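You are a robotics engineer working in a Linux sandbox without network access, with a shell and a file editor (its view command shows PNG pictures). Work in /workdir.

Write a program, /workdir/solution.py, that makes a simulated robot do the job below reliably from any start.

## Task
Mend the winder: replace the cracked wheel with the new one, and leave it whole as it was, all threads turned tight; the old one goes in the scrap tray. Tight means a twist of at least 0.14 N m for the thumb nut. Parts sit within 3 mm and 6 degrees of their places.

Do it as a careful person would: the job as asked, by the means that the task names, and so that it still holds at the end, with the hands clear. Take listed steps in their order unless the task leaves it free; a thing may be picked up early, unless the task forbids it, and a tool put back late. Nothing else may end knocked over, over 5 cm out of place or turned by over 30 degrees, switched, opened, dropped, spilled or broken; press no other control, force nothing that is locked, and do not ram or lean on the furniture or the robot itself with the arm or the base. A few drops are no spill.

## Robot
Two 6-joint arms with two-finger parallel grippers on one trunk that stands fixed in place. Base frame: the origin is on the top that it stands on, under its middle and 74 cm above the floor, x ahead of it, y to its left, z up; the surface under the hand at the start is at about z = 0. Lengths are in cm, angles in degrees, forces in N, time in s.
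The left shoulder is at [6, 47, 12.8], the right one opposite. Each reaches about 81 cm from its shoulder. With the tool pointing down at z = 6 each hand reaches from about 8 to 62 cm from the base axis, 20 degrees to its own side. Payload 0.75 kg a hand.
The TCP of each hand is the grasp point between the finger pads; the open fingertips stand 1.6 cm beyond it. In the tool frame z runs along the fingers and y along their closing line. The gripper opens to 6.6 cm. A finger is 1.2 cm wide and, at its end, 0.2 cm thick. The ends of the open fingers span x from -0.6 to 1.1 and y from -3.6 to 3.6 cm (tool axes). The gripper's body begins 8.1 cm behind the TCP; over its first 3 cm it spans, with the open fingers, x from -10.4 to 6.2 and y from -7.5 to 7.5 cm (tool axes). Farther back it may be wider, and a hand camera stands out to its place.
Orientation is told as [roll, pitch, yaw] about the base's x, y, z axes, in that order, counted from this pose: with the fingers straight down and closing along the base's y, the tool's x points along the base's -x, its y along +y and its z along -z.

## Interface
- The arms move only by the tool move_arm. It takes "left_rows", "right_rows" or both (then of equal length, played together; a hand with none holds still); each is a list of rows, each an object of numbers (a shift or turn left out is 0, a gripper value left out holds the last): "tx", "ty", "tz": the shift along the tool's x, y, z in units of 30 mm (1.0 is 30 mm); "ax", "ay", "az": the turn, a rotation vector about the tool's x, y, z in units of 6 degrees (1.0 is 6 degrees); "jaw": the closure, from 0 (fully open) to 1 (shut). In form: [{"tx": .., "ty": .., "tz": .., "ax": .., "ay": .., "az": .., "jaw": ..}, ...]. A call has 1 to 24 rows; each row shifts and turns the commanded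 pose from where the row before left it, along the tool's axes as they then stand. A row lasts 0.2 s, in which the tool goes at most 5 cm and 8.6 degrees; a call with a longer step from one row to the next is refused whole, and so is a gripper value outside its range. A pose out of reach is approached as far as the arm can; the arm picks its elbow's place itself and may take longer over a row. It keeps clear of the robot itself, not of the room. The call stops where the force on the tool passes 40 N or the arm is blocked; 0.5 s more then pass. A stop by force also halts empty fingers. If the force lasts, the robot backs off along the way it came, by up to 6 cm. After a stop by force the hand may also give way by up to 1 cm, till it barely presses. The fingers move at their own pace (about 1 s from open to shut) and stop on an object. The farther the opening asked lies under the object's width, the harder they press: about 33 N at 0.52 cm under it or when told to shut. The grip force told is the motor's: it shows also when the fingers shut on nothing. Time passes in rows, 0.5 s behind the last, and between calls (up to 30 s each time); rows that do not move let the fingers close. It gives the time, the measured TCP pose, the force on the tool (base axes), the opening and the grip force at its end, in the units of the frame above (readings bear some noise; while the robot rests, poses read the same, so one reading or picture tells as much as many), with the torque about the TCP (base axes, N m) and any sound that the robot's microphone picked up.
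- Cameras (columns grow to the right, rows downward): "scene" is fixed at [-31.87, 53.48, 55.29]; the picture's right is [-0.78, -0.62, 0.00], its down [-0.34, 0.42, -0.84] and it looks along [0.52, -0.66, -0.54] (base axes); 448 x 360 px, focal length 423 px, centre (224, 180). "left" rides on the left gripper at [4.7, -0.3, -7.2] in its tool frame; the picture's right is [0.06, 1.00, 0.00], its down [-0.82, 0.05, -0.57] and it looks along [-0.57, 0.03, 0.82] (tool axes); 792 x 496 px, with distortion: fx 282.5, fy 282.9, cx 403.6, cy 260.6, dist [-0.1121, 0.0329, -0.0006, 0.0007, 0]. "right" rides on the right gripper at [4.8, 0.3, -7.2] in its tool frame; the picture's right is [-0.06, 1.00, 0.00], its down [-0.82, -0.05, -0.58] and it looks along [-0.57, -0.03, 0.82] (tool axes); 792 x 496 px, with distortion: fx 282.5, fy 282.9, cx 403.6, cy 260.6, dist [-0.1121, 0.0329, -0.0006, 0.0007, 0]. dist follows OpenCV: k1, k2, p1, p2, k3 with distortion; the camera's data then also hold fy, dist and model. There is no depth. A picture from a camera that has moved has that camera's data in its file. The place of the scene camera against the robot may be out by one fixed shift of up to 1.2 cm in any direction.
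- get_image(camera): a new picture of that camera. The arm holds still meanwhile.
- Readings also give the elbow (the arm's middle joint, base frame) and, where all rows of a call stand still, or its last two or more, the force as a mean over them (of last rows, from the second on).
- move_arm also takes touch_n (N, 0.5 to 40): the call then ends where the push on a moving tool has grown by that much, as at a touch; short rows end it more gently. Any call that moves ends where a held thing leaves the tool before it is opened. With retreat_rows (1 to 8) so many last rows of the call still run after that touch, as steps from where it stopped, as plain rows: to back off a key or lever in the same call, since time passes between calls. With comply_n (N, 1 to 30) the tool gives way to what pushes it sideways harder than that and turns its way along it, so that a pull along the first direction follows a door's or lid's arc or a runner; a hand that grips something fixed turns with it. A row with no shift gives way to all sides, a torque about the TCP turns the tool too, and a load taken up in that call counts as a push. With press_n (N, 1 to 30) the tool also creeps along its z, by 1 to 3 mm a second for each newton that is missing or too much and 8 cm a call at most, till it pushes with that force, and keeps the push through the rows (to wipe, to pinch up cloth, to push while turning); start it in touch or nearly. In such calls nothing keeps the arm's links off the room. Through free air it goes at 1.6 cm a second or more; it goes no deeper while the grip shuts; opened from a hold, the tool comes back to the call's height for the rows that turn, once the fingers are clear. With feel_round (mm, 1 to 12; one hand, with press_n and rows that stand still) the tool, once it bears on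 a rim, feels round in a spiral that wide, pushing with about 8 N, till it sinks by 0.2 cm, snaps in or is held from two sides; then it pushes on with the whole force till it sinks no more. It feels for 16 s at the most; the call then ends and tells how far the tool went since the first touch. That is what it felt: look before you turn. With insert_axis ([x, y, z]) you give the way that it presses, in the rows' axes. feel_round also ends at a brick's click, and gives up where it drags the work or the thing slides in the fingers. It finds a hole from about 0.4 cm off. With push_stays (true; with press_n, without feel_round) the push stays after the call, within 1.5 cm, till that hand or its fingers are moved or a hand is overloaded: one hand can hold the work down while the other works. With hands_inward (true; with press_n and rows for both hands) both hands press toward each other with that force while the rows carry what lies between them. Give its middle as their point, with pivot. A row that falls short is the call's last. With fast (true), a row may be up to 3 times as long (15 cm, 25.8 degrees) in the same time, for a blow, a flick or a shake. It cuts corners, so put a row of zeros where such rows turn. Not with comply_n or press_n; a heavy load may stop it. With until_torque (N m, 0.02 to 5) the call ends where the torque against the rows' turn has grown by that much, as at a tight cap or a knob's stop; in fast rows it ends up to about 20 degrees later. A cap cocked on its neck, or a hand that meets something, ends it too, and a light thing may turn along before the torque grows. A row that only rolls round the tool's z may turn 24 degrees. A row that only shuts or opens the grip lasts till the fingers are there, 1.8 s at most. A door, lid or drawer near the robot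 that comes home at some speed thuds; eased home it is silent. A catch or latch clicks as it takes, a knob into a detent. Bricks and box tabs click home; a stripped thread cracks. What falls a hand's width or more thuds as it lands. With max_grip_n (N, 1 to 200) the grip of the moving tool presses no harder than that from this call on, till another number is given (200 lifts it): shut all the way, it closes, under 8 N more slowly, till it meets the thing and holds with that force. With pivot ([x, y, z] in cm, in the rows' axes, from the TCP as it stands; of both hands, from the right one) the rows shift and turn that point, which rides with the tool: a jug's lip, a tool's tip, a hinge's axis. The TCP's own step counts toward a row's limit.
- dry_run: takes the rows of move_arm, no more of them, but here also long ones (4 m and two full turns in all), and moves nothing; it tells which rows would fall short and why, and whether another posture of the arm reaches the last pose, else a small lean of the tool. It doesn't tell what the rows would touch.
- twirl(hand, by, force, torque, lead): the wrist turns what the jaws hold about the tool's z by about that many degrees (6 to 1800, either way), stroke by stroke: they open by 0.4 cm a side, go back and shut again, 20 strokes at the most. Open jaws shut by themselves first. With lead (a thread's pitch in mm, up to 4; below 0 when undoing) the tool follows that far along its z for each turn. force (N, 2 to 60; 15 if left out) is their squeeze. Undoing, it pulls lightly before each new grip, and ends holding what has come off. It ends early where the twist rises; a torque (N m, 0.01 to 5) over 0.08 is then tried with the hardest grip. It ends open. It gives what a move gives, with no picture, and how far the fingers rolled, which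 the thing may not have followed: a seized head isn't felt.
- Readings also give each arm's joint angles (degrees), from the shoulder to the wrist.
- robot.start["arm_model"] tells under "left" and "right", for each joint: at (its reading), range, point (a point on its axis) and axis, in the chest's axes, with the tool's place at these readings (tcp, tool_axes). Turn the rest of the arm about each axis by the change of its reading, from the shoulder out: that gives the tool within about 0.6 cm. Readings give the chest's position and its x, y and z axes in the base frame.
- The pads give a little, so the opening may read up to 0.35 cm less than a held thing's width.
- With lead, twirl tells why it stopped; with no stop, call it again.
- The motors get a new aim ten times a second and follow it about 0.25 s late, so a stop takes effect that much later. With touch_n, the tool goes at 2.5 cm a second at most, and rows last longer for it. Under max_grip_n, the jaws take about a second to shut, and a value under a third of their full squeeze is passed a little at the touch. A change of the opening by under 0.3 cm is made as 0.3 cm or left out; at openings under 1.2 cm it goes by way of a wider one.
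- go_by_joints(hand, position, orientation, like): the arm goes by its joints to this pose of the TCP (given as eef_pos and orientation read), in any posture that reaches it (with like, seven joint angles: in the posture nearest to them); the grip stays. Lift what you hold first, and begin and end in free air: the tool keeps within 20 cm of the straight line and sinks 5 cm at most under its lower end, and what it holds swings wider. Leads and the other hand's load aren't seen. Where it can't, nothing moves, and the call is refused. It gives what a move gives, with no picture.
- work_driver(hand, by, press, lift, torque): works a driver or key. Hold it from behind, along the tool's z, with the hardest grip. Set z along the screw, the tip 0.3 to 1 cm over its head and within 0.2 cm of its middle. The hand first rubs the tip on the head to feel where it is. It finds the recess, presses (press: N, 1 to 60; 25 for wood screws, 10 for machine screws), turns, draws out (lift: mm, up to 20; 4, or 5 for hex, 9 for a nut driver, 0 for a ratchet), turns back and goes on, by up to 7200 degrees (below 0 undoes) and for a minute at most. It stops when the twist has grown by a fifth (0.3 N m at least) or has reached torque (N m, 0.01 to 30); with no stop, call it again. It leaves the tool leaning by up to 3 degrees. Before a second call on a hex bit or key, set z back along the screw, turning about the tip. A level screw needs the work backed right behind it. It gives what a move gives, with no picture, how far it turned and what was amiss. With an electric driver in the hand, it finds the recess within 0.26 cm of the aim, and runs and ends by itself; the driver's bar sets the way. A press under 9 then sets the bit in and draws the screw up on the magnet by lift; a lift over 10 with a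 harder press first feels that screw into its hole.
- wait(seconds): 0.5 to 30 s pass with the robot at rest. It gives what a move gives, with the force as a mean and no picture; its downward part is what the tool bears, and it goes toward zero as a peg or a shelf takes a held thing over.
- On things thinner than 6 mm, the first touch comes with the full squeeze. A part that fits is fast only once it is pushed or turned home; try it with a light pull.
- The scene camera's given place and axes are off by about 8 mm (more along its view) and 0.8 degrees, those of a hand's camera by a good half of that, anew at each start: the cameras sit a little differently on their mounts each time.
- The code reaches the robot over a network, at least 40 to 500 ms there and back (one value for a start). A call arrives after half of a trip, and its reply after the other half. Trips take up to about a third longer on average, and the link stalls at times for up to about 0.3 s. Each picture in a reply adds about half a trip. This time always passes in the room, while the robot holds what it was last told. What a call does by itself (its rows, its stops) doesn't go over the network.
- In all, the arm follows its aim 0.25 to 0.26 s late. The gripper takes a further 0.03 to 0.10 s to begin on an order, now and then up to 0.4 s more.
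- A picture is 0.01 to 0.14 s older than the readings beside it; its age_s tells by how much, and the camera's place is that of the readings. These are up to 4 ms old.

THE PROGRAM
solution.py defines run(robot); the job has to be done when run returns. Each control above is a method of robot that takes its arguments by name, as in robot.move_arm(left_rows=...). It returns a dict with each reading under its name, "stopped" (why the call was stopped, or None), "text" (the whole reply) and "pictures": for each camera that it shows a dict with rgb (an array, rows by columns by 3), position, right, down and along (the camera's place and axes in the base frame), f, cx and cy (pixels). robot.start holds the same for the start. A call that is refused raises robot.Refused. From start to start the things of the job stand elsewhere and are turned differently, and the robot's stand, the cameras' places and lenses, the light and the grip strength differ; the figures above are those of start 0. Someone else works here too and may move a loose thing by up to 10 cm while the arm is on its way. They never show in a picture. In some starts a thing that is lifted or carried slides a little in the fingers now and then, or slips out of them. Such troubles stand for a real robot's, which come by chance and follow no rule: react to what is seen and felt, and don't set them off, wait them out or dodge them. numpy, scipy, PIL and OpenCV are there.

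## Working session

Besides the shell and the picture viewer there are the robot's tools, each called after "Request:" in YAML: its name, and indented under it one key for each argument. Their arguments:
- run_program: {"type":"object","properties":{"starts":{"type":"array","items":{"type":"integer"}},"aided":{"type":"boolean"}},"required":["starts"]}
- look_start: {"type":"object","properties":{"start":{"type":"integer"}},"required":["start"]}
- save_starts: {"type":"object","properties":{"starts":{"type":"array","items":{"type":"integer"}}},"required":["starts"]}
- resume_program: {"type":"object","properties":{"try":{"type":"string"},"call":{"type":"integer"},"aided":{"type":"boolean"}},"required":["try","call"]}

Start 0 reads:
t: 0.0
left_eef_pos: [33.32, 11.87, 27.04]
left_orientation: [1.1, 0.8, -0.3]
left_ft_force: [-0.1, -0.1, 0.2]
left_wrist_torque: [0.04, 0.03, 0.0]
left_opening: 6.59
left_grip_force: 0.1
left_joint angles: [52.2, 20.6, 0.0, 53.5, 0.0, 107.2, 51.8]
left_elbow: [15.89, 34.31, 38.79]
right_eef_pos: [30.68, -17.45, 26.6]
right_orientation: [-0.9, 0.8, 0.3]
right_ft_force: [-0.3, 0.6, -0.2]
right_wrist_torque: [-0.02, 0.02, 0.0]
right_opening: 6.59
right_grip_force: 0.1
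right_joint angles: [50.1, 6.4, 0.0, 74.8, 0.1, 100.0, 49.8]
right_elbow: [11.89, -39.89, 42.01]
chest position: [0.0, -0.02, 12.78]
chest axes: [[1.0, 0.0004, 0.0], [-0.0004, 1.0, 0.0], [0.0, 0.0, 1.0]]
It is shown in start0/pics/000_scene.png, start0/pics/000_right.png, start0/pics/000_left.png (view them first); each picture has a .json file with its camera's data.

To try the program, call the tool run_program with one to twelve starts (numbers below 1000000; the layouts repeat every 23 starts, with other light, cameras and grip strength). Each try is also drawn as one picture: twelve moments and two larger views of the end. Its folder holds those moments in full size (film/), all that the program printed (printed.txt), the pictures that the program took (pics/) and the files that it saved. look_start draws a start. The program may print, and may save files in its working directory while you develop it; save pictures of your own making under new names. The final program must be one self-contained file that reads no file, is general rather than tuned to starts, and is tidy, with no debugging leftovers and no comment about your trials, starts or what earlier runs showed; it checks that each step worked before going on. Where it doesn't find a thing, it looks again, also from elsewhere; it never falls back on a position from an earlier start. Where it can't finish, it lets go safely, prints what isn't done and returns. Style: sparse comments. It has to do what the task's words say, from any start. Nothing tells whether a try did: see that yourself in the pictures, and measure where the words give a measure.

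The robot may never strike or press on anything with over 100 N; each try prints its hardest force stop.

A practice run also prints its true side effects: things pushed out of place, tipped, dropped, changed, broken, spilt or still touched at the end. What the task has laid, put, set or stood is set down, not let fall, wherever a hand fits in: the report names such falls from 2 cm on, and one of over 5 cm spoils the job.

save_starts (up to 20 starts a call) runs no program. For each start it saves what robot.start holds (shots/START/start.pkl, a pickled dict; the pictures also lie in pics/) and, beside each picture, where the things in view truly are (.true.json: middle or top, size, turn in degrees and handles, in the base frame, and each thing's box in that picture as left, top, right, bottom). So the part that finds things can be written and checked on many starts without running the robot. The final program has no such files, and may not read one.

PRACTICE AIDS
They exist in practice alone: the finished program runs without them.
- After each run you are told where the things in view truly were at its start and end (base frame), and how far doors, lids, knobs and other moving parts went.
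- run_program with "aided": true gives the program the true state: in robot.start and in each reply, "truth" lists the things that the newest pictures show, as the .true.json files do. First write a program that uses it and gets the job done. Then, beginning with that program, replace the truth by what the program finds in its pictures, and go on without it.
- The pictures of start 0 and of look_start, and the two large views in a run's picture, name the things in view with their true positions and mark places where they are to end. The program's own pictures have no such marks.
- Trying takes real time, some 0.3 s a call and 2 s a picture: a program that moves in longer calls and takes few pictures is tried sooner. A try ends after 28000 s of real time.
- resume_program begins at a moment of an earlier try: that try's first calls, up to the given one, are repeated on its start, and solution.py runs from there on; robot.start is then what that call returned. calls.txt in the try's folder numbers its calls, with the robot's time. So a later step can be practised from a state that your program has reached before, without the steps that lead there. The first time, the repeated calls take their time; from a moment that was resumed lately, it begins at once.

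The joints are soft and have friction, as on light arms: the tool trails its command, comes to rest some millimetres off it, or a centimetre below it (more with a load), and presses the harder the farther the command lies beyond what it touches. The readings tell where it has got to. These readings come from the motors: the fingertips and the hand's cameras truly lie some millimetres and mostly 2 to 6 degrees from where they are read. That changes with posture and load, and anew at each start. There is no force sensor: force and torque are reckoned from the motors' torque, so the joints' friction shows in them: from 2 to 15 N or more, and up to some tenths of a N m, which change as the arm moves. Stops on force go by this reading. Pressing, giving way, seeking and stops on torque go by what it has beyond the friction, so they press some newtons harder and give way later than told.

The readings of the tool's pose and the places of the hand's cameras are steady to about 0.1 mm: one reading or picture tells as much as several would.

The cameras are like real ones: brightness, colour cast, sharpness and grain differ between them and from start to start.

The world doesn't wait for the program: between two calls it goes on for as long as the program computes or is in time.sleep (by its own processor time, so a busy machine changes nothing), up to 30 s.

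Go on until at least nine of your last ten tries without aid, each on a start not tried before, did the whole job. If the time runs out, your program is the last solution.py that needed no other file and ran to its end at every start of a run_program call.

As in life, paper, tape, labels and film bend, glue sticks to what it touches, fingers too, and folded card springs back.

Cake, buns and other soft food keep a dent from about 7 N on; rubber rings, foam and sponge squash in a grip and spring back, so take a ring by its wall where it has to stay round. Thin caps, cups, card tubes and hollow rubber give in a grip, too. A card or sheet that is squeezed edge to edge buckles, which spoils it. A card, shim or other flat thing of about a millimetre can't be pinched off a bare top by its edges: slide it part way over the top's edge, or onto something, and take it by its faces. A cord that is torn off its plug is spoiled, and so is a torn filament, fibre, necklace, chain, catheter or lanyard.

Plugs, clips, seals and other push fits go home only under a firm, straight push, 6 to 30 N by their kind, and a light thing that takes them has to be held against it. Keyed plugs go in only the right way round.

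```bash
cd /workdir; ls -laR . | head -50; for f in start0/pics/*.json; do echo $f; cat $f; echo; done; nproc; free -g; python3 -V
```

```text
.:
total 16
drwxr-xr-x  4 agent agent 4096 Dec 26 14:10 .
drwxr-xr-x 22 root  root  4096 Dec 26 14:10 ..
drwxr-xr-x  2 agent agent 4096 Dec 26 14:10 pics
drwxr-xr-x  3 agent agent 4096 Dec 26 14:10 start0

./pics:
total 8
drwxr-xr-x 2 agent agent 4096 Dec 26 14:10 .
drwxr-xr-x 4 agent agent 4096 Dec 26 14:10 ..

./start0:
total 12
drwxr-xr-x 3 agent agent 4096 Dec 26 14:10 .
drwxr-xr-x 4 agent agent 4096 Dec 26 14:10 ..
drwxr-xr-x 2 agent agent 4096 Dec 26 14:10 pics

./start0/pics:
total 1268
drwxr-xr-x 2 agent agent   4096 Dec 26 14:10 .
drwxr-xr-x 3 agent agent   4096 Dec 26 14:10 ..
-rw-r--r-- 1 agent agent    272 Jan  1  1970 000_left.json
-rw-r--r-- 1 agent agent 532786 Jan  1  1970 000_left.png
-rw-r--r-- 1 agent agent    277 Jan  1  1970 000_right.json
-rw-r--r-- 1 agent agent 450355 Jan  1  1970 000_right.png
-rw-r--r-- 1 agent agent    194 Jan  1  1970 000_scene.json
-rw-r--r-- 1 agent agent 287156 Jan  1  1970 000_scene.png
start0/pics/000_left.json
{"position": [28.7, 11.46, 34.27], "right": [-0.0553, 0.9982, 0.0194], "down": [0.8255, 0.0349, 0.5633], "along": [0.5616, 0.0472, -0.826], "f": 282.5, "cx": 403.6, "cy": 260.6, "fy": 282.9, "dist": [-0.1121, 0.0329, -0.0006, 0.0007, 0], "model": "radial", "age_s": 0.034}
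start0/pics/000_right.json
{"position": [25.96, -17.13, 33.83], "right": [0.0536, 0.9984, -0.0161], "down": [0.8253, -0.0351, 0.5636], "along": [0.5621, -0.0435, -0.8259], "f": 282.5, "cx": 403.6, "cy": 260.6, "fy": 282.9, "dist": [-0.1121, 0.0329, -0.0006, 0.0007, 0], "model": "radial", "age_s": 0.024}
start0/pics/000_scene.json
{"position": [-31.87, 53.48, 55.29], "right": [-0.7822, -0.623, 0.0], "down": [-0.3385, 0.425, -0.8395], "along": [0.523, -0.6567, -0.5434], "f": 423.0, "cx": 224.0, "cy": 180.0, "age_s": 0.109}
2
               total        used        free      shared  buff/cache   available
Mem:               3           0           3           0           0           3
Swap:              0           0           0
Python 3.13.15
```

View /workdir/start0/pics/000_scene.png

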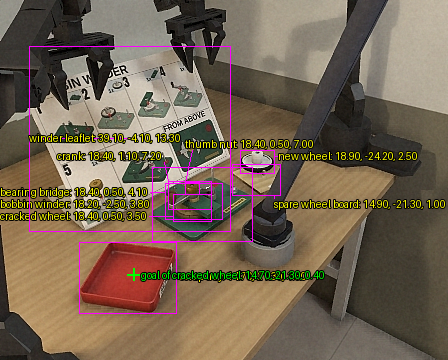

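View /workdir/start0/pics/000_right.png

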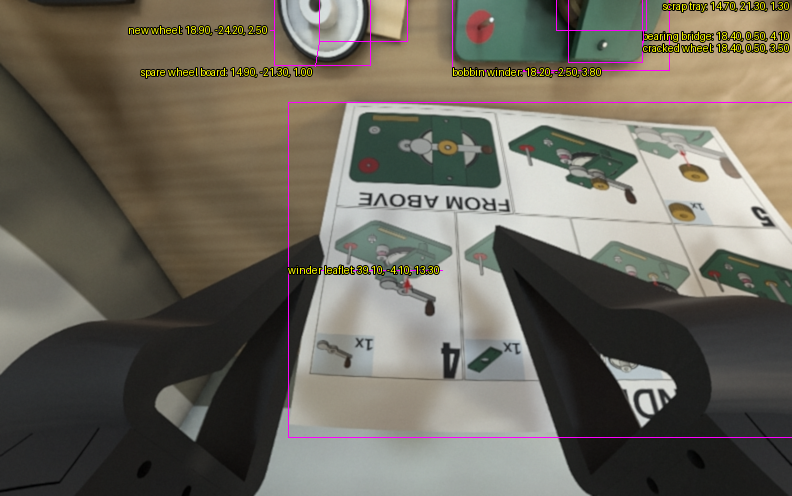

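View /workdir/start0/pics/000_left.png

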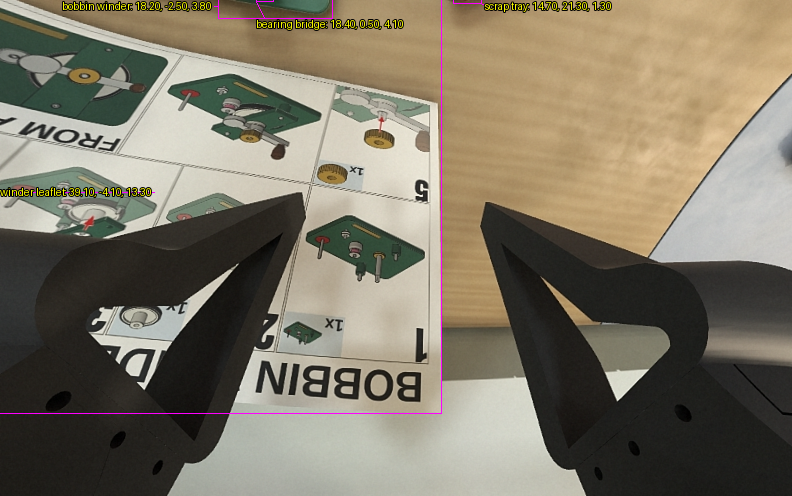

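Request:
save_starts:
  starts: [0,1,2,3,4,5,6,7,8,9,10,11,12,13,14,15,16,17,18,19]

```text
shots/0: start.pkl, pics/000_scene.true.json, pics/000_right.true.json, pics/000_left.true.json
shots/1: start.pkl, pics/000_scene.true.json, pics/000_right.true.json, pics/000_left.true.json
shots/2: start.pkl, pics/000_scene.true.json, pics/000_right.true.json, pics/000_left.true.json
shots/3: start.pkl, pics/000_scene.true.json, pics/000_right.true.json, pics/000_left.true.json
shots/4: start.pkl, pics/000_scene.true.json, pics/000_right.true.json, pics/000_left.true.json
shots/5: start.pkl, pics/000_scene.true.json, pics/000_right.true.json, pics/000_left.true.json
shots/6: start.pkl, pics/000_scene.true.json, pics/000_right.true.json, pics/000_left.true.json
shots/7: start.pkl, pics/000_scene.true.json, pics/000_right.true.json, pics/000_left.true.json
shots/8: start.pkl, pics/000_scene.true.json, pics/000_right.true.json, pics/000_left.true.json
shots/9: start.pkl, pics/000_scene.true.json, pics/000_right.true.json, pics/000_left.true.json
shots/10: start.pkl, pics/000_scene.true.json, pics/000_right.true.json, pics/000_left.true.json
shots/11: start.pkl, pics/000_scene.true.json, pics/000_right.true.json, pics/000_left.true.json
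shots/12: start.pkl, pics/000_scene.true.json, pics/000_right.true.json, pics/000_left.true.json
shots/13: start.pkl, pics/000_scene.true.json, pics/000_right.true.json, pics/000_left.true.json
shots/14: start.pkl, pics/000_scene.true.json, pics/000_right.true.json, pics/000_left.true.json
shots/15: start.pkl, pics/000_scene.true.json, pics/000_right.true.json, pics/000_left.true.json
shots/16: start.pkl, pics/000_scene.true.json, pics/000_right.true.json, pics/000_left.true.json
shots/17: start.pkl, pics/000_scene.true.json, pics/000_right.true.json, pics/000_left.true.json
shots/18: start.pkl, pics/000_scene.true.json, pics/000_right.true.json, pics/000_left.true.json
shots/19: start.pkl, pics/000_scene.true.json, pics/000_right.true.json, pics/000_left.true.json
```

Request:
look_start:
  start: 1

```text
t: 0.0
left_eef_pos: [27.99, 21.78, 30.89]
left_orientation: [0.9, 0.8, -0.1]
left_ft_force: [-0.7, 0.1, 0.0]
left_wrist_torque: [0.03, -0.03, 0.0]
left_opening: 6.59
left_grip_force: 0.0
left_joint angles: [48.9, -2.0, 0.0, 76.8, 0.1, 106.4, 48.8]
left_elbow: [9.19, 43.3, 43.0]
right_eef_pos: [34.8, -5.08, 22.27]
right_orientation: [-1.1, 0.8, 0.5]
right_ft_force: [-1.5, -1.1, -0.6]
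right_wrist_torque: [0.03, -0.07, 0.01]
right_opening: 6.59
right_grip_force: 0.0
right_joint angles: [55.5, 36.7, 0.0, 35.9, 0.1, 108.7, 55.0]
right_elbow: [18.9, -28.29, 33.29]
chest position: [0.0, 0.01, 12.81]
chest axes: [[1.0, 0.0, 0.0], [0.0, 1.0, 0.0], [0.0, 0.0, 1.0]]
pictures: runs/002_start1/pics/000_scene.png, runs/002_start1/pics/000_right.png, runs/002_start1/pics/000_left.png
```

```bash
cd /workdir; cat shots/0/pics/000_scene.true.json; echo; cat shots/0/pics/000_right.true.json; echo; ls shots/0/pics; python3 -c "
import pickle
d=pickle.load(open('shots/0/start.pkl','rb'))
for k,v in d.items():
    if k=='pictures':
        for c,p in v.items(): print(c,{a:(b if a!='rgb' else b.shape) for a,b in p.items()})
    else: print(k,repr(v))
"; pip list 2>/dev/null
```

```text
{"time_s": 0.0, "things": [{"name": "bobbin winder", "centre": [18.2, -2.5, 3.8], "size": [19.0, 13.2, 7.6], "yaw": -94.0, "tilt": 0, "foot_top_z": [0.0, 7.6], "box": [152, 167, 252, 241]}, {"name": "new wheel", "centre": [18.9, -24.2, 2.5], "size": [8.4, 8.4, 3.4], "yaw": -16.0, "tilt": 0, "foot_top_z": [0.8, 4.3], "box": [240, 150, 274, 173]}, {"name": "bearing bridge", "centre": [18.4, 0.5, 4.1], "size": [4.2, 12.8, 1.0], "yaw": -94.0, "tilt": 0, "foot_top_z": [3.6, 4.6], "box": [165, 183, 222, 219]}, {"name": "crank", "centre": [18.4, 1.1, 7.2], "size": [11.2, 3.0, 3.8], "yaw": -94.0, "tilt": 0, "foot_top_z": [5.3, 9.1], "box": [168, 181, 211, 209]}, {"name": "thumb nut", "centre": [18.4, 0.5, 7.0], "size": [2.8, 2.8, 1.5], "yaw": -94.0, "tilt": 0, "foot_top_z": [6.3, 7.8], "box": [185, 182, 199, 194]}, {"name": "cracked wheel", "centre": [18.4, 0.5, 3.5], "size": [8.4, 8.4, 3.4], "yaw": -94.0, "tilt": 0, "foot_top_z": [1.8, 5.3], "box": [173, 194, 211, 221]}, {"name": "scrap tray",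 "top": [14.7, 21.3, 0.4], "size": [12.4, 12.4], "yaw": -63.0}, {"name": "winder leaflet", "centre": [39.1, -4.1, 13.3], "size": [42.0, 19.3, 26.5], "yaw": -97.0, "tilt": 0, "foot_top_z": [0.0, 26.5], "box": [29, 46, 230, 231]}, {"name": "spare wheel board", "centre": [14.9, -21.3, 1.0], "size": [11.2, 11.2, 2.0], "yaw": -106.0, "tilt": 0, "foot_top_z": [0.0, 2.0], "box": [232, 164, 280, 195]}, {"name": "scrap tray", "centre": [14.7, 21.3, 1.3], "size": [13.0, 13.0, 2.6], "yaw": -63.0, "tilt": 0, "foot_top_z": [0.0, 2.6], "box": [79, 242, 176, 313]}]}
{"time_s": 0.0, "things": [{"name": "bobbin winder", "centre": [18.2, -2.5, 3.8], "size": [19.0, 13.2, 7.6], "yaw": -94.0, "tilt": 0, "foot_top_z": [0.0, 7.6], "box": [452, -6, 669, 70]}, {"name": "new wheel", "centre": [18.9, -24.2, 2.5], "size": [8.4, 8.4, 3.4], "yaw": -16.0, "tilt": 0, "foot_top_z": [0.8, 4.3], "box": [274, -6, 370, 65]}, {"name": "bearing bridge", "centre": [18.4, 0.5, 4.1], "size": [4.2, 12.8, 1.0], "yaw": -94.0, "tilt": 0, "foot_top_z": [3.6, 4.6], "box": [568, -3, 642, 62]}, {"name": "crank", "centre": [18.4, 1.1, 7.2], "size": [11.2, 3.0, 3.8], "yaw": -94.0, "tilt": 0, "foot_top_z": [5.3, 9.1]}, {"name": "thumb nut", "centre": [18.4, 0.5, 7.0], "size": [2.8, 2.8, 1.5], "yaw": -94.0, "tilt": 0, "foot_top_z": [6.3, 7.8]}, {"name": "cracked wheel", "centre": [18.4, 0.5, 3.5], "size": [8.4, 8.4, 3.4], "yaw": -94.0, "tilt": 0, "foot_top_z": [1.8, 5.3], "box": [556, -3, 646, 30]}, {"name": "scrap tray", "top": [14.7, 21.3, 0.4], "size": [12.4, 12.4], "yaw": -63.0}, {"name": "winder leaflet", "centre": [39.1, -4.1, 13.3], "size": [42.0, 19.3, 26.5], "yaw": -97.0, "tilt": 0, "foot_top_z": [0.0, 26.5], "box": [288, 102, 850, 437]}, {"name": "spare wheel board", "centre": [14.9, -21.3, 1.0], "size": [11.2, 11.2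, 2.0], "yaw": -106.0, "tilt": 0, "foot_top_z": [0.0, 2.0], "box": [319, -6, 407, 41]}, {"name": "scrap tray", "centre": [14.7, 21.3, 1.3], "size": [13.0, 13.0, 2.6], "yaw": -63.0, "tilt": 0, "foot_top_z": [0.0, 2.6], "box": [798, -42, 883, 3]}]}
000_left.json
000_left.png
000_left.true.json
000_right.json
000_right.png
000_right.true.json
000_scene.json
000_scene.png
000_scene.true.json
stopped None
text 't: 0.0\nleft_eef_pos: [33.32, 11.87, 27.04]\nleft_orientation: [1.1, 0.8, -0.3]\nleft_ft_force: [-0.1, -0.1, 0.2]\nleft_wrist_torque: [0.04, 0.03, 0.0]\nleft_opening: 6.59\nleft_grip_force: 0.1\nleft_joint angles: [52.2, 20.6, 0.0, 53.5, 0.0, 107.2, 51.8]\nleft_elbow: [15.89, 34.31, 38.79]\nright_eef_pos: [30.68, -17.45, 26.6]\nright_orientation: [-0.9, 0.8, 0.3]\nright_ft_force: [-0.3, 0.6, -0.2]\nright_wrist_torque: [-0.02, 0.02, 0.0]\nright_opening: 6.59\nright_grip_force: 0.1\nright_joint angles: [50.1, 6.4, 0.0, 74.8, 0.1, 100.0, 49.8]\nright_elbow: [11.89, -39.89, 42.01]\nchest position: [0.0, -0.02, 12.78]\nchest axes: [[1.0, 0.0004, 0.0], [-0.0004, 1.0, 0.0], [0.0, 0.0, 1.0]]'
t 0.0
left_eef_pos [33.32, 11.87, 27.04]
left_orientation [1.1, 0.8, -0.3]
left_ft_force [-0.1, -0.1, 0.2]
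left_wrist_torque [0.04, 0.03, 0.0]
left_opening 6.59
left_grip_force 0.1
left_joint angles [52.2, 20.6, 0.0, 53.5, 0.0, 107.2, 51.8]
left_elbow [15.89, 34.31, 38.79]
right_eef_pos [30.68, -17.45, 26.6]
right_orientation [-0.9, 0.8, 0.3]
right_ft_force [-0.3, 0.6, -0.2]
right_wrist_torque [-0.02, 0.02, 0.0]
right_opening 6.59
right_grip_force 0.1
right_joint angles [50.1, 6.4, 0.0, 74.8, 0.1, 100.0, 49.8]
right_elbow [11.89, -39.89, 42.01]
chest position [0.0, -0.02, 12.78]
chest axes [[1.0, 0.0004, 0.0], [-0.0004, 1.0, 0.0], [0.0, 0.0, 1.0]]
scene {'position': array([-31.87,  53.48,  55.29]), 'right': array([-0.7822, -0.623 ,  0.    ]), 'down': array([-0.3385,  0.425 , -0.8395]), 'along': array([ 0.523 , -0.6567, -0.5434]), 'f': 423.0, 'cx': 224.0, 'cy': 180.0, 'age_s': 0.109, 'rgb': (360, 448, 3)}
right {'position': array([ 25.96, -17.13,  33.83]), 'right': array([ 0.0536,  0.9984, -0.0161]), 'down': array([ 0.8253, -0.0351,  0.5636]), 'along': array([ 0.5621, -0.0435, -0.8259]), 'f': 282.5, 'cx': 403.6, 'cy': 260.6, 'fy': 282.9, 'dist': array([-0.1121,  0.0329, -0.0006,  0.0007,  0.    ]), 'model': 'radial', 'age_s': 0.024, 'rgb': (496, 792, 3)}
left {'position': array([28.7 , 11.46, 34.27]), 'right': array([-0.0553,  0.9982,  0.0194]), 'down': array([0.8255, 0.0349, 0.5633]), 'along': array([ 0.5616,  0.0472, -0.826 ]), 'f': 282.5, 'cx': 403.6, 'cy': 260.6, 'fy': 282.9, 'dist': array([-0.1121,  0.0329, -0.0006,  0.0007,  0.    ]), 'model': 'radial', 'age_s': 0.034, 'rgb': (496, 792, 3)}
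arm_model {'left': {'at': [52.15, 20.61, 0.0, 53.51, 0.01, 107.24, 51.79], 'range': [[-175.0, 175.0], [-104.0, 70.0], [0.0, 0.0], [2.0, 178.0], [-175.0, 175.0], [-105.0, 126.0], [-175.0, 175.0]], 'point': [[6.0, 47.0, -4.8], [6.0, 47.0, 0.0], [6.0, 47.0, 0.0], [15.9, 34.26, 25.99], [27.7, 19.07, 31.46], [33.6, 11.47, 34.2], [33.45, 11.67, 23.73]], 'axis': [[0.0, 0.0, -1.0], [0.7897, 0.6136, 0.0], [0.0, 0.0, 0.0], [0.7897, 0.6136, 0.0], [-0.5901, 0.7595, -0.2737], [0.7897, 0.6135, -0.0001], [0.0147, -0.0187, 0.9997]], 'slides': [False, False, False, False, False, False, False], 'tcp': [33.32, 11.85, 14.23], 'tool_axes': [[-0.9999, 0.0055, 0.014], [0.0058, 0.9998, 0.0186], [-0.0139, 0.0187, -0.9997]]}, 'right': {'at': [50.1, 6.37, 0.0, 74.78, 0.06, 100.04, 49.78], 'range': [[-175.0, 175.0], [-104.0, 70.0], [0.0, 0.0], [2.0, 178.0], [-175.0, 175.0], [-105.0, 126.0], [-175.0, 175.0]], 'point': [[6.0, -47.0, -4.8], [6.0, -47.0, 0.0], [6.0, -47.0, 0.0], [11.93, -39.91, 29.16], [24.61, -24.75, 32.23], [30.95, -17.17, 33.77], [30.8, -17.33, 23.3]], 'axis': [[0.0, 0.0, 1.0], [-0.7671, 0.6415, 0.0], [0.0, 0.0, 0.0], [-0.7671, 0.6415, 0.0], [0.6339, 0.758, 0.1538], [-0.7672, 0.6414, 0.001], [-0.0141, -0.0152, -0.9998]], 'slides': [False, False, False, False, False, False, False], 'tcp': [30.67, -17.47, 13.8], 'tool_axes': [[-0.9999, -0.0048, 0.0134], [-0.005, 0.9999, -0.0152], [-0.0133, -0.0152, -0.9998]]}}
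```

```bash
cd /workdir; python3 -c "
from PIL import Image
ims=[Image.open(f'shots/{i}/pics/000_scene.png') for i in range(20)]
W=Image.new('RGB',(448*4,360*3))
for i in range(12): W.paste(ims[i],((i%4)*448,(i//4)*360))
W.save('pics/scenes.png')
"
```

```text
(no output)
```

View /workdir/pics/scenes.png

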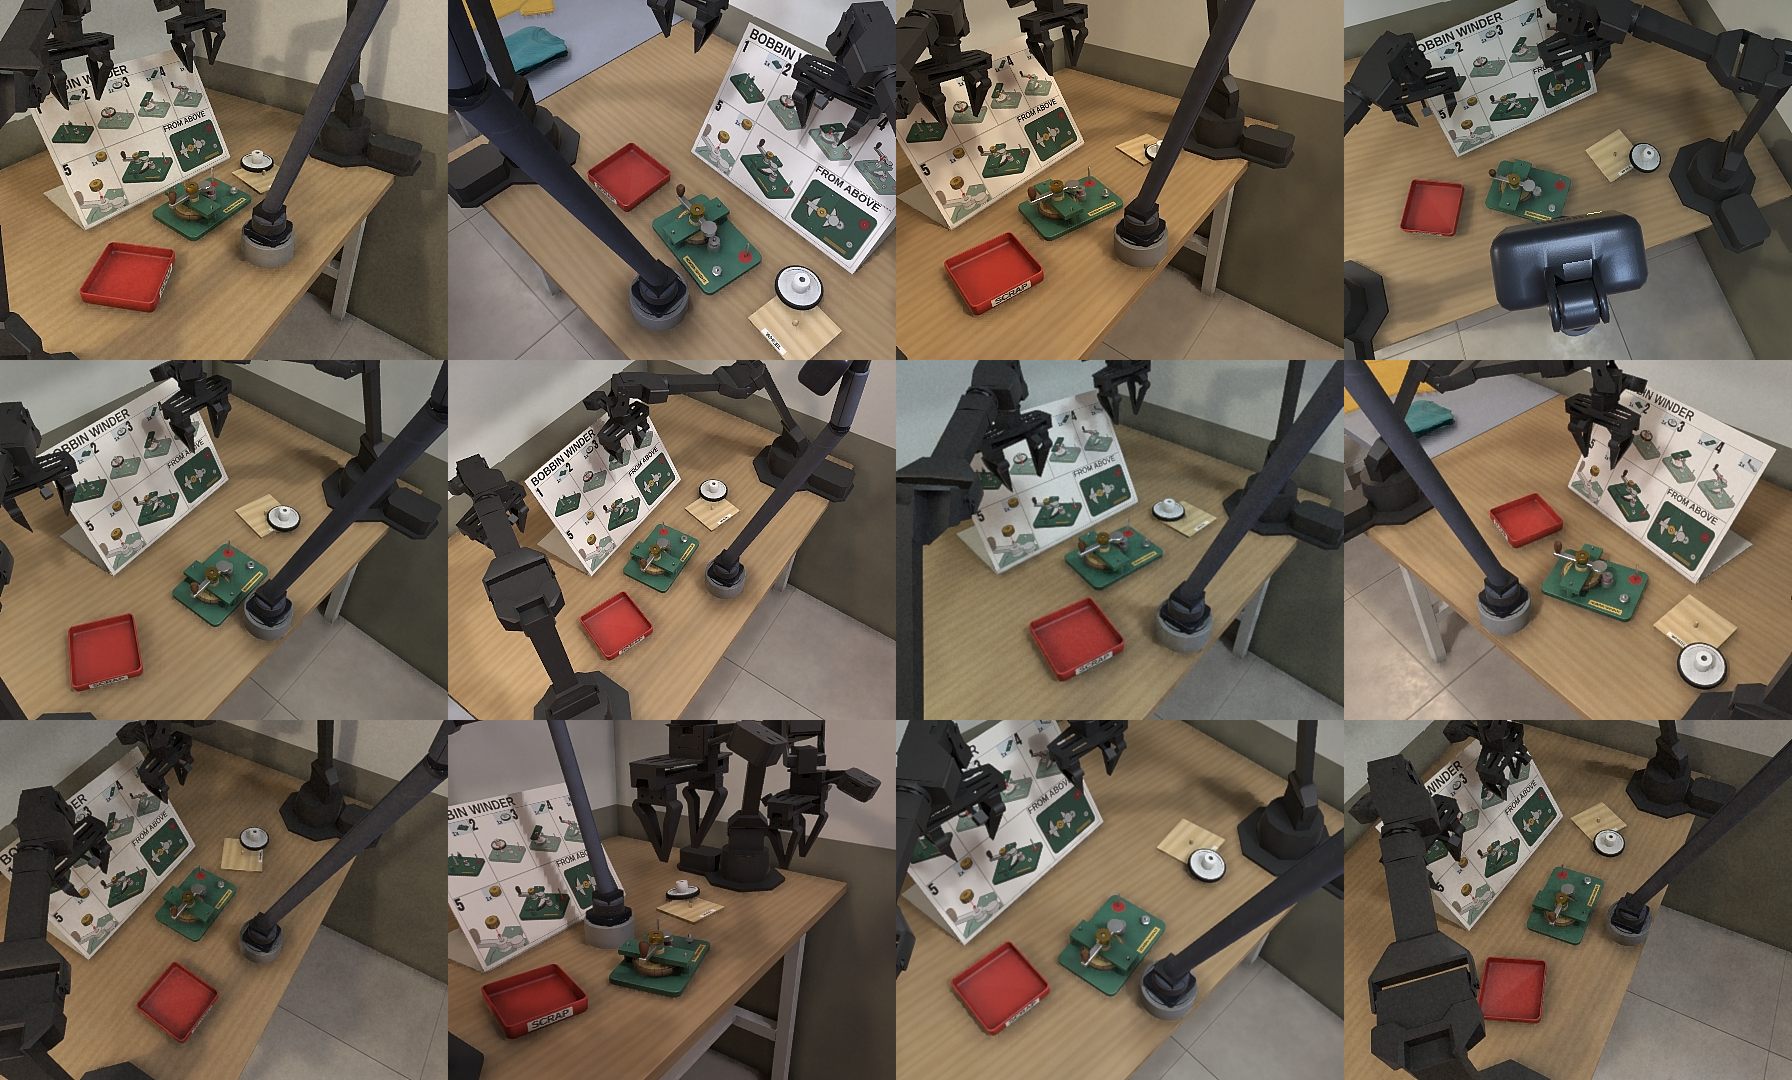

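Request:
save_starts:
  starts: [20,21,22,23,24,25]

```text
shots/20: start.pkl, pics/000_scene.true.json, pics/000_right.true.json, pics/000_left.true.json
shots/21: start.pkl, pics/000_scene.true.json, pics/000_right.true.json, pics/000_left.true.json
shots/22: start.pkl, pics/000_scene.true.json, pics/000_right.true.json, pics/000_left.true.json
shots/23: start.pkl, pics/000_scene.true.json, pics/000_right.true.json, pics/000_left.true.json
shots/24: start.pkl, pics/000_scene.true.json, pics/000_right.true.json, pics/000_left.true.json
shots/25: start.pkl, pics/000_scene.true.json, pics/000_right.true.json, pics/000_left.true.json
```

```bash
cd /workdir; python3 -c "
import json,pickle
for i in range(26):
    T={}
    for c in ['scene','left','right']:
        for t in json.load(open(f'shots/{i}/pics/000_{c}.true.json'))['things']:
            if 'centre' in t: T[t['name']]=t
    d=pickle.load(open(f'shots/{i}/start.pkl','rb'))
    print(i,'cam',d['pictures']['scene']['position'],'L',d['left_eef_pos'],'R',d['right_eef_pos'], 'sh', d['arm_model']['left']['point'][1], d['chest position'])
    print('   ',' | '.join(f\"{k.split()[0]} {t['centre']} {t['yaw']}\" for k,t in sorted(T.items())))
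    if i<3 or i==9: print('   ',' | '.join(f\"{k} {t['size']} {t['foot_top_z']}\" for k,t in sorted(T.items())))
"
```

```text
0 cam [-31.87  53.48  55.29] L [33.32, 11.87, 27.04] R [30.68, -17.45, 26.6] sh [6.0, 47.0, 0.0] [0.0, -0.02, 12.78]
    bearing [18.4, 0.5, 4.1] -94.0 | bobbin [18.2, -2.5, 3.8] -94.0 | cracked [18.4, 0.5, 3.5] -94.0 | crank [18.4, 1.1, 7.2] -94.0 | new [18.9, -24.2, 2.5] -16.0 | scrap [14.7, 21.3, 1.3] -63.0 | spare [14.9, -21.3, 1.0] -106.0 | thumb [18.4, 0.5, 7.0] -94.0 | winder [39.1, -4.1, 13.3] -97.0
    bearing bridge [4.2, 12.8, 1.0] [3.6, 4.6] | bobbin winder [19.0, 13.2, 7.6] [0.0, 7.6] | cracked wheel [8.4, 8.4, 3.4] [1.8, 5.3] | crank [11.2, 3.0, 3.8] [5.3, 9.1] | new wheel [8.4, 8.4, 3.4] [0.8, 4.3] | scrap tray [13.0, 13.0, 2.6] [0.0, 2.6] | spare wheel board [11.2, 11.2, 2.0] [0.0, 2.0] | thumb nut [2.8, 2.8, 1.5] [6.3, 7.8] | winder leaflet [42.0, 19.3, 26.5] [0.0, 26.5]
1 cam [-24.5  -26.54  76.89] L [27.99, 21.78, 30.89] R [34.8, -5.08, 22.27] sh [6.0, 47.0, 0.0] [0.0, 0.01, 12.81]
    bearing [15.4, 5.5, 4.1] -101.0 | bobbin [14.8, 2.6, 3.8] -101.0 | cracked [15.4, 5.5, 3.5] -101.0 | crank [15.5, 6.0, 7.2] -101.0 | new [18.9, -15.8, 2.5] 39.0 | scrap [15.4, 24.7, 1.3] -91.0 | spare [13.1, -19.2, 1.0] -99.0 | thumb [15.4, 5.5, 7.0] -101.0 | winder [39.0, -0.7, 13.3] -93.0
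    bearing bridge [4.2, 12.8, 1.0] [3.6, 4.6] | bobbin winder [19.0, 13.2, 7.6] [0.0, 7.6] | cracked wheel [8.4, 8.4, 3.4] [1.8, 5.3] | crank [11.2, 3.0, 3.8] [5.3, 9.1] | new wheel [8.4, 8.4, 3.4] [0.8, 4.3] | scrap tray [13.0, 13.0, 2.6] [0.0, 2.6] | spare wheel board [11.2, 11.2, 2.0] [0.0, 2.0] | thumb nut [2.8, 2.8, 1.5] [6.3, 7.8] | winder leaflet [42.0, 19.3, 26.5] [0.0, 26.5]
2 cam [-30.87  51.87  57.32] L [33.9, 9.7, 22.38] R [26.84, -10.44, 27.55] sh [6.0, 47.0, 0.0] [0.0, -0.0, 12.81]
    bearing [19.4, 1.1, 4.1] -108.0 | bobbin [18.5, -1.8, 3.8] -108.0 | cracked [19.4, 1.1, 3.5] -108.0 | crank [19.6, 1.6, 7.2] -108.0 | new [13.3, -30.4, 2.5] 159.0 | scrap [17.1, 20.5, 1.3] -106.0 | spare [18.5, -31.2, 1.0] -106.0 | thumb [19.4, 1.1, 7.0] -108.0 | winder [42.8, -3.5, 13.3] -90.0
    bearing bridge [4.2, 12.8, 1.0] [3.6, 4.6] | bobbin winder [19.0, 13.2, 7.6] [0.0, 7.6] | cracked wheel [8.4, 8.4, 3.4] [1.8, 5.3] | crank [11.2, 3.0, 3.8] [5.3, 9.1] | new wheel [8.4, 8.4, 3.4] [0.8, 4.3] | scrap tray [13.0, 13.0, 2.6] [0.0, 2.6] | spare wheel board [11.2, 11.2, 2.0] [0.0, 2.0] | thumb nut [2.8, 2.8, 1.5] [6.3, 7.8] | winder leaflet [42.0, 19.3, 26.5] [0.0, 26.5]
3 cam [-16.9    2.05  94.7 ] L [33.04, 12.44, 22.39] R [30.07, -18.51, 25.72] sh [6.0, 47.0, 0.0] [-0.0, -0.0, 12.81]
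    bearing [19.7, 0.8, 4.1] -126.0 | bobbin [17.9, -1.6, 3.8] -126.0 | cracked [19.7, 0.8, 3.5] -126.0 | crank [20.0, 1.2, 7.2] -126.0 | new [16.5, -33.0, 2.4] -142.0 | scrap [21.9, 21.5, 1.3] -116.0 | spare [20.1, -26.0, 1.0] -75.0 | thumb [19.7, 0.8, 7.0] -126.0 | winder [46.3, -6.7, 13.3] -82.0
4 cam [-27.34  41.1   78.35] L [35.51, 22.1, 22.52] R [27.45, -8.8, 26.73] sh [6.0, 47.0, 0.0] [-0.01, -0.0, 12.79]
    bearing [12.8, 3.2, 4.1] -86.0 | bobbin [13.0, 0.2, 3.8] -86.0 | cracked [12.8, 3.2, 3.5] -86.0 | crank [12.8, 3.7, 7.2] -86.0 | new [15.0, -24.4, 2.5] 163.0 | scrap [17.9, 27.9, 1.3] -121.0 | spare [19.5, -22.8, 1.0] -102.0 | thumb [12.8, 3.2, 7.0] -86.0 | winder [43.4, -4.6, 13.3] -85.0
5 cam [-30.84  64.21 105.51] L [38.24, 30.3, 22.47] R [34.39, -7.23, 22.29] sh [6.0, 47.0, 0.0] [0.0, 0.02, 12.78]
    bearing [17.2, 6.0, 4.1] -85.0 | bobbin [17.5, 3.0, 3.8] -85.0 | cracked [17.2, 6.0, 3.5] -85.0 | crank [17.2, 6.5, 7.2] -85.0 | new [19.1, -24.7, 2.5] -63.0 | scrap [14.1, 25.7, 1.3] -108.0 | spare [15.7, -18.8, 1.0] -103.0 | thumb [17.2, 6.0, 7.0] -85.0 | winder [39.0, -2.5, 13.3] -88.0
6 cam [-25.73  47.97  61.84] L [34.67, 6.23, 22.25] R [34.52, -23.48, 25.81] sh [6.0, 47.0, 0.0] [-0.0, -0.0, 12.8]
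    bearing [23.7, -4.3, 4.1] -100.0 | bobbin [23.2, -7.3, 3.8] -100.0 | cracked [23.7, -4.3, 3.5] -100.0 | crank [23.8, -3.8, 7.2] -100.0 | new [23.9, -28.9, 2.5] 33.0 | scrap [13.1, 14.5, 1.3] -107.0 | spare [19.5, -30.3, 1.0] -95.0 | thumb [23.7, -4.3, 7.0] -100.0 | winder [45.2, -8.7, 13.3] -96.0
7 cam [-33.3  -47.73  72.76] L [28.72, 1.73, 22.26] R [33.27, -39.8, 28.29] sh [6.0, 47.0, 0.0] [0.02, 0.01, 12.8]
    bearing [16.2, -5.3, 4.1] -72.0 | bobbin [17.1, -8.1, 3.8] -72.0 | cracked [16.2, -5.3, 3.5] -72.0 | crank [16.1, -4.8, 7.2] -72.0 | new [14.5, -34.2, 2.4] 77.0 | scrap [21.1, 16.1, 1.3] -106.0 | spare [21.5, -28.8, 1.0] -95.0 | thumb [16.2, -5.3, 7.0] -72.0 | winder [43.9, -4.0, 13.3] -100.0
8 cam [-13.36  40.33  82.72] L [31.58, 15.89, 22.43] R [32.15, -14.32, 22.41] sh [6.0, 47.0, 0.0] [0.0, -0.0, 12.8]
    bearing [19.3, 1.1, 4.1] -92.0 | bobbin [19.2, -1.9, 3.8] -92.0 | cracked [19.3, 1.1, 3.5] -92.0 | crank [19.3, 1.6, 7.2] -92.0 | new [16.8, -27.9, 2.5] 121.0 | scrap [8.6, 21.7, 1.3] -95.0 | spare [17.1, -21.8, 1.0] -64.0 | thumb [19.3, 1.1, 7.0] -92.0 | winder [40.8, 2.6, 13.3] -93.0
9 cam [ 60.03 -64.8   45.29] L [34.24, 8.26, 22.27] R [29.96, -18.86, 29.64] sh [6.0, 47.0, 0.0] [0.01, 0.01, 12.8]
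    bearing [16.0, -5.5, 4.1] 105.0 | bobbin [15.2, -2.6, 3.8] 105.0 | cracked [16.0, -5.5, 3.5] 105.0 | crank [16.1, -6.0, 7.2] 105.0 | new [0.2, 26.0, 2.4] -1.0 | scrap [6.1, -24.5, 1.3] 71.0 | spare [6.0, 20.8, 1.0] 84.0 | thumb [16.0, -5.5, 7.0] 105.0
    bearing bridge [4.2, 12.8, 1.0] [3.6, 4.6] | bobbin winder [19.0, 13.2, 7.6] [0.0, 7.6] | cracked wheel [8.4, 8.4, 3.4] [1.8, 5.3] | crank [11.2, 3.0, 3.8] [5.3, 9.1] | new wheel [8.4, 8.4, 3.4] [-0.1, 4.9] | scrap tray [13.0, 13.0, 2.6] [0.0, 2.6] | spare wheel board [11.2, 11.2, 2.0] [0.0, 2.0] | thumb nut [2.8, 2.8, 1.5] [6.3, 7.8]
10 cam [-18.95  32.77  82.56] L [33.07, 12.51, 25.07] R [32.53, -13.46, 22.45] sh [6.0, 47.0, 0.0] [0.01, -0.01, 12.8]
    bearing [13.8, 2.5, 4.1] -80.0 | bobbin [14.3, -0.4, 3.8] -80.0 | cracked [13.8, 2.5, 3.5] -80.0 | crank [13.7, 3.0, 7.2] -80.0 | new [13.2, -28.0, 2.4] -59.0 | scrap [21.8, 20.5, 1.3] -93.0 | spare [20.2, -30.9, 1.0] -81.0 | thumb [13.8, 2.5, 7.0] -80.0 | winder [46.0, 0.2, 13.3] -84.0
11 cam [-7.4  46.5  80.56] L [30.68, 17.7, 26.5] R [33.6, -10.11, 22.35] sh [6.0, 47.0, 0.0] [-0.01, -0.01, 12.8]
    bearing [15.1, 3.5, 4.1] -86.0 | bobbin [15.3, 0.5, 3.8] -86.0 | cracked [15.1, 3.5, 3.5] -86.0 | crank [15.0, 4.0, 7.2] -86.0 | new [12.8, -21.0, 2.2] -130.0 | scrap [16.4, 24.6, 1.3] -69.0 | spare [18.5, -27.4, 1.0] -121.0 | thumb [15.1, 3.5, 7.0] -86.0 | winder [40.0, -5.6, 13.3] -96.0
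12 cam [-14.78  56.38  59.38] L [33.75, 10.17, 22.33] R [37.78, -25.79, 22.52] sh [6.0, 47.0, 0.0] [0.01, 0.02, 12.8]
    bearing [24.4, -1.0, 4.1] -105.0 | bobbin [23.7, -3.9, 3.8] -105.0 | cracked [24.4, -1.0, 3.5] -105.0 | crank [24.6, -0.5, 7.2] -105.0 | new [21.2, -25.5, 2.5] 72.0 | scrap [13.9, 17.1, 1.3] -69.0 | spare [23.0, -30.5, 1.0] -105.0 | thumb [24.4, -1.0, 7.0] -105.0 | winder [46.1, 0.0, 13.3] -92.0
13 cam [-28.94  96.84 137.74] L [33.76, 10.35, 26.26] R [29.89, -18.92, 29.16] sh [6.0, 47.0, 0.0] [-0.01, -0.01, 12.8]
    bearing [14.9, -1.1, 4.1] -64.0 | bobbin [16.2, -3.8, 3.8] -64.0 | cracked [14.9, -1.1, 3.5] -64.0 | crank [14.6, -0.7, 7.2] -64.0 | new [10.5, -26.7, 2.5] 148.0 | scrap [9.7, 27.5, 1.3] -70.0 | spare [15.7, -26.2, 1.0] -87.0 | thumb [14.9, -1.1, 7.0] -64.0 | winder [40.2, 0.2, 13.3] -97.0
14 cam [-40.88  47.19  55.97] L [29.24, 20.0, 27.74] R [34.94, -4.4, 22.22] sh [6.0, 47.0, 0.0] [0.02, -0.0, 12.8]
    bearing [21.5, 7.4, 4.1] -86.0 | bobbin [21.7, 4.4, 3.8] -86.0 | cracked [21.5, 7.4, 3.5] -86.0 | crank [21.4, 7.9, 7.2] -86.0 | new [18.6, -16.7, 2.4] 118.0 | scrap [15.0, 25.0, 1.3] -61.0 | spare [17.1, -23.2, 1.0] -109.0 | thumb [21.5, 7.4, 7.0] -86.0 | winder [45.0, -0.5, 13.3] -79.0
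15 cam [-22.99 -41.89  86.69] L [28.74, 1.33, 22.29] R [29.46, -19.59, 29.46] sh [6.0, 47.0, 0.0] [0.01, -0.02, 12.8]
    bearing [17.0, -4.4, 4.1] -58.0 | bobbin [18.5, -7.0, 3.8] -58.0 | cracked [17.0, -4.4, 3.5] -58.0 | crank [16.7, -4.0, 7.2] -58.0 | new [25.6, -33.5, 1.7] 24.0 | scrap [15.7, 22.8, 1.3] -69.0 | spare [14.1, -28.4, 1.0] -78.0 | thumb [17.0, -4.4, 7.0] -58.0 | winder [42.7, -4.2, 13.3] -94.0
16 cam [-24.28 -42.9   78.76] L [34.74, 6.07, 22.33] R [31.44, -15.83, 22.44] sh [6.0, 47.0, 0.0] [0.0, 0.0, 12.79]
    bearing [16.7, -2.0, 4.1] -92.0 | bobbin [16.6, -5.0, 3.8] -92.0 | cracked [16.7, -2.0, 3.5] -92.0 | crank [16.7, -1.5, 7.2] -92.0 | new [26.2, -27.0, 2.4] 34.0 | scrap [16.1, 22.2, 1.3] -125.0 | spare [20.2, -25.3, 1.0] -100.0 | thumb [16.7, -2.0, 7.0] -92.0 | winder [44.4, -8.0, 13.3] -94.0
17 cam [-30.19 -51.53  74.52] L [33.21, 11.79, 22.4] R [31.49, -15.78, 22.49] sh [6.0, 47.0, 0.0] [0.0, 0.02, 12.81]
    bearing [14.5, 1.4, 4.1] -75.0 | bobbin [15.3, -1.5, 3.8] -75.0 | cracked [14.5, 1.4, 3.5] -75.0 | crank [14.4, 1.9, 7.2] -75.0 | new [26.4, -33.9, 2.5] -132.0 | scrap [19.2, 19.4, 1.3] -105.0 | spare [21.8, -32.7, 1.0] -75.0 | thumb [14.5, 1.4, 7.0] -75.0 | winder [44.5, -0.2, 13.3] -99.0
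18 cam [-20.33  46.17  68.32] L [33.91, 9.6, 22.32] R [36.31, -20.57, 22.46] sh [6.0, 47.0, 0.0] [-0.01, 0.02, 12.8]
    bearing [15.7, -1.2, 4.1] -41.0 | bobbin [17.9, -3.2, 3.8] -41.0 | cracked [15.7, -1.2, 3.5] -41.0 | crank [15.3, -0.8, 7.2] -41.0 | new [19.3, -27.1, 2.5] -50.0 | scrap [20.4, 18.7, 1.3] -82.0 | spare [23.8, -23.8, 1.0] -64.0 | thumb [15.7, -1.2, 7.0] -41.0 | winder [43.9, -3.2, 13.3] -89.0
19 cam [-32.39  43.52  60.21] L [34.56, 6.89, 22.34] R [31.24, -16.41, 22.52] sh [6.0, 47.0, 0.0] [0.01, -0.02, 12.8]
    bearing [18.3, -1.3, 4.1] -80.0 | bobbin [18.8, -4.2, 3.8] -80.0 | cracked [18.3, -1.3, 3.5] -80.0 | crank [18.2, -0.8, 7.2] -80.0 | new [19.9, -27.0, 2.5] -56.0 | scrap [11.5, 15.8, 1.3] -91.0 | spare [15.5, -25.3, 1.0] -70.0 | thumb [18.3, -1.3, 7.0] -80.0 | winder [40.8, 5.3, 13.3] -84.0
20 cam [-42.9   58.3  102.31] L [33.59, 10.55, 22.34] R [38.37, -26.41, 22.5] sh [6.0, 47.0, 0.0] [-0.01, 0.0, 12.8]
    bearing [14.6, -0.3, 4.1] -68.0 | bobbin [15.7, -3.1, 3.8] -68.0 | cracked [14.6, -0.3, 3.5] -68.0 | crank [14.4, 0.1, 7.2] -68.0 | new [13.7, -31.9, 2.5] 44.0 | scrap [12.3, 22.4, 1.3] -108.0 | spare [17.2, -25.7, 1.0] -72.0 | thumb [14.6, -0.3, 7.0] -68.0 | winder [40.8, -2.2, 13.3] -81.0
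21 cam [ -8.11 -43.76  78.92] L [35.84, 21.54, 22.46] R [32.89, -12.56, 22.38] sh [6.0, 47.0, 0.0] [-0.01, -0.01, 12.82]
    bearing [18.0, 2.3, 4.1] -81.0 | bobbin [18.5, -0.7, 3.8] -81.0 | cracked [18.0, 2.3, 3.5] -81.0 | crank [17.9, 2.8, 7.2] -81.0 | new [20.7, -22.4, 2.3] -164.0 | scrap [15.1, 27.2, 1.3] -101.0 | spare [13.7, -24.3, 1.0] -64.0 | thumb [18.0, 2.3, 7.0] -81.0 | winder [38.9, 2.1, 13.3] -87.0
22 cam [-25.85  49.86  58.63] L [28.34, 5.15, 25.86] R [29.88, -18.89, 27.67] sh [6.0, 47.0, 0.0] [-0.0, 0.0, 12.8]
    bearing [15.0, -1.7, 4.1] -58.0 | bobbin [16.6, -4.2, 3.8] -58.0 | cracked [15.0, -1.7, 3.5] -58.0 | crank [14.7, -1.2, 7.2] -58.0 | new [24.6, -27.5, 2.5] -15.0 | scrap [14.5, 16.8, 1.3] -83.0 | spare [19.8, -26.0, 1.0] -102.0 | thumb [15.0, -1.7, 7.0] -58.0 | winder [46.0, -2.0, 13.3] -98.0
23 cam [-19.34 -41.49  77.63] L [31.7, 15.67, 22.43] R [26.85, -10.42, 28.21] sh [6.0, 47.0, 0.0] [0.03, -0.02, 12.77]
    bearing [18.4, 0.5, 4.1] -94.0 | bobbin [18.2, -2.5, 3.8] -94.0 | cracked [18.4, 0.5, 3.5] -94.0 | crank [18.4, 1.1, 7.2] -94.0 | new [18.9, -24.2, 2.5] -16.0 | scrap [14.7, 21.3, 1.3] -63.0 | spare [14.9, -21.3, 1.0] -106.0 | thumb [18.4, 0.5, 7.0] -94.0 | winder [39.1, -4.1, 13.3] -97.0
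24 cam [-48.25  78.76  73.84] L [34.7, 23.31, 24.68] R [28.72, -1.0, 22.28] sh [6.0, 47.0, 0.0] [0.0, -0.0, 12.8]
    bearing [15.4, 5.5, 4.1] -101.0 | bobbin [14.8, 2.6, 3.8] -101.0 | cracked [15.4, 5.5, 3.5] -101.0 | crank [15.5, 6.0, 7.2] -101.0 | new [18.9, -15.8, 2.5] 39.0 | scrap [15.4, 24.7, 1.3] -91.0 | spare [13.1, -19.2, 1.0] -99.0 | thumb [15.4, 5.5, 7.0] -101.0 | winder [39.0, -0.7, 13.3] -93.0
25 cam [-23.83  52.42  63.59] L [32.34, 14.1, 22.44] R [30.68, -17.52, 27.9] sh [6.0, 47.0, 0.0] [-0.02, 0.01, 12.8]
    bearing [19.4, 1.1, 4.1] -108.0 | bobbin [18.5, -1.8, 3.8] -108.0 | cracked [19.4, 1.1, 3.5] -108.0 | crank [19.6, 1.6, 7.2] -108.0 | new [13.3, -30.4, 2.5] 159.0 | scrap [17.1, 20.5, 1.3] -106.0 | spare [18.5, -31.2, 1.0] -106.0 | thumb [19.4, 1.1, 7.0] -108.0 | winder [42.8, -3.5, 13.3] -90.0
```

```bash
mkdir -p /workdir/dev; cd /workdir; cat > dev/base0.py <<'EOF'
import numpy as np, cv2, pickle, time
from scipy.spatial.transform import Rotation as Rot
DOWN = np.diag([-1., 1., -1.])
def rpy(o): return Rot.from_euler('xyz', o, degrees=True).as_matrix() @ DOWN
def ori(R): return Rot.from_matrix(R @ DOWN).as_euler('xyz', degrees=True)
class Bot:
    def __init__(s, robot):
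        s.r = robot; s.last = robot.start; s.n = 0
    def pose(s, h):
        return np.array(s.last[h+'_eef_pos']), rpy(s.last[h+'_orientation'])
    def show(s, h, tag=''):
        d = s.last
        print(tag, 't', d['t'], h, d[h+'_eef_pos'], d[h+'_orientation'], 'F', d[h+'_ft_force'], 'T', d[h+'_wrist_torque'], 'op', d[h+'_opening'], d[h+'_grip_force'], d[h+'_joint angles'], d['stopped'], list(d.get('pictures', {})))
    def rows(s, p0, R0, p1, R1, step=3.0, jaw=None):
        rv = Rot.from_matrix(R0.T @ R1).as_rotvec()
        n = int(max(1, np.ceil(np.linalg.norm(p1-p0)/step), np.ceil(np.degrees(np.linalg.norm(rv))/8)))
        out = []; R = R0
        for i in range(n):
            t = R.T @ (p1-p0)/n/3; a = np.degrees(rv)/n/6
            out.append(dict(tx=t[0], ty=t[1], tz=t[2], ax=a[0], ay=a[1], az=a[2]))
            if jaw is not None: out[-1]['jaw'] = jaw
            R = R @ Rot.from_rotvec(rv/n).as_matrix()
        return [{k: float(v) for k, v in r.items()} for r in out]
    def go(s, h, p, o, **kw):
        p0, R0 = s.pose(h)
        rows = s.rows(p0, R0, np.array(p, float), rpy(o), jaw=kw.pop('jaw', None))
        for i in range(0, len(rows), 24):
            s.last = s.r.move_arm(**{h+'_rows': rows[i:i+24]}, **kw)
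        s.show(h, f'go {np.round(p,2)} {o}')
    def snap(s, h, name):
        d = s.r.get_image(camera=h)
        pickle.dump(d, open(f'{name}.pkl', 'wb'))
        return d
EOF
cat > dev/e1.py <<'EOF'
def run(robot):
    b = Bot(robot)
    T = {t['name']: t for t in robot.start['truth'] if 'centre' in t} if isinstance(robot.start['truth'], list) else robot.start['truth']
    print(robot.start['truth'])
    import os; print(os.getcwd(), os.listdir('.'), dir(robot))
    c = np.array(T['thumb nut']['centre'])
    b.go('left', [22, 30, 27], [0, 0, 0])
    print(b.last['text']); print(b.last.keys())
    b.go('right', [c[0], c[1], 24], [0, 0, 0])
    d = b.snap('right', 'a0'); print(d['text']); print(d.keys())
    b.go('right', [c[0], c[1], 24], [0, 0, 0])
    b.go('right', [c[0]-3, c[1], 16], [0, 0, 0]); b.snap('right', 'a1')
    b.go('right', [c[0], c[1], 12], [0, 0, 0]); b.snap('right', 'a2')
    b.go('right', [c[0], c[1], 14], [0, 0, 90]); b.snap('right', 'a3')
    b.go('right', [c[0], c[1]-4, 13], [0, 0, 90]); b.snap('right', 'a4')
    b.go('right', [c[0], c[1], 18], [0, 0, 0])
    b.go('right', [c[0]+3, c[1]+3, 20], [0, -20, 0]); b.snap('right', 'a5')
    b.go('right', [c[0]+3, c[1]-12, 20], [0, -20, 0]); b.snap('right', 'a6')
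    w = np.array(T['new wheel']['centre'])
    b.go('right', [w[0], w[1], 16], [0, 0, 0]); b.snap('right', 'a7')
    b.go('right', [w[0], w[1], 8], [0, 0, 0]); b.snap('right', 'a8')
EOF
cat dev/base0.py dev/e1.py > solution.py
```

```text
(no output)
```

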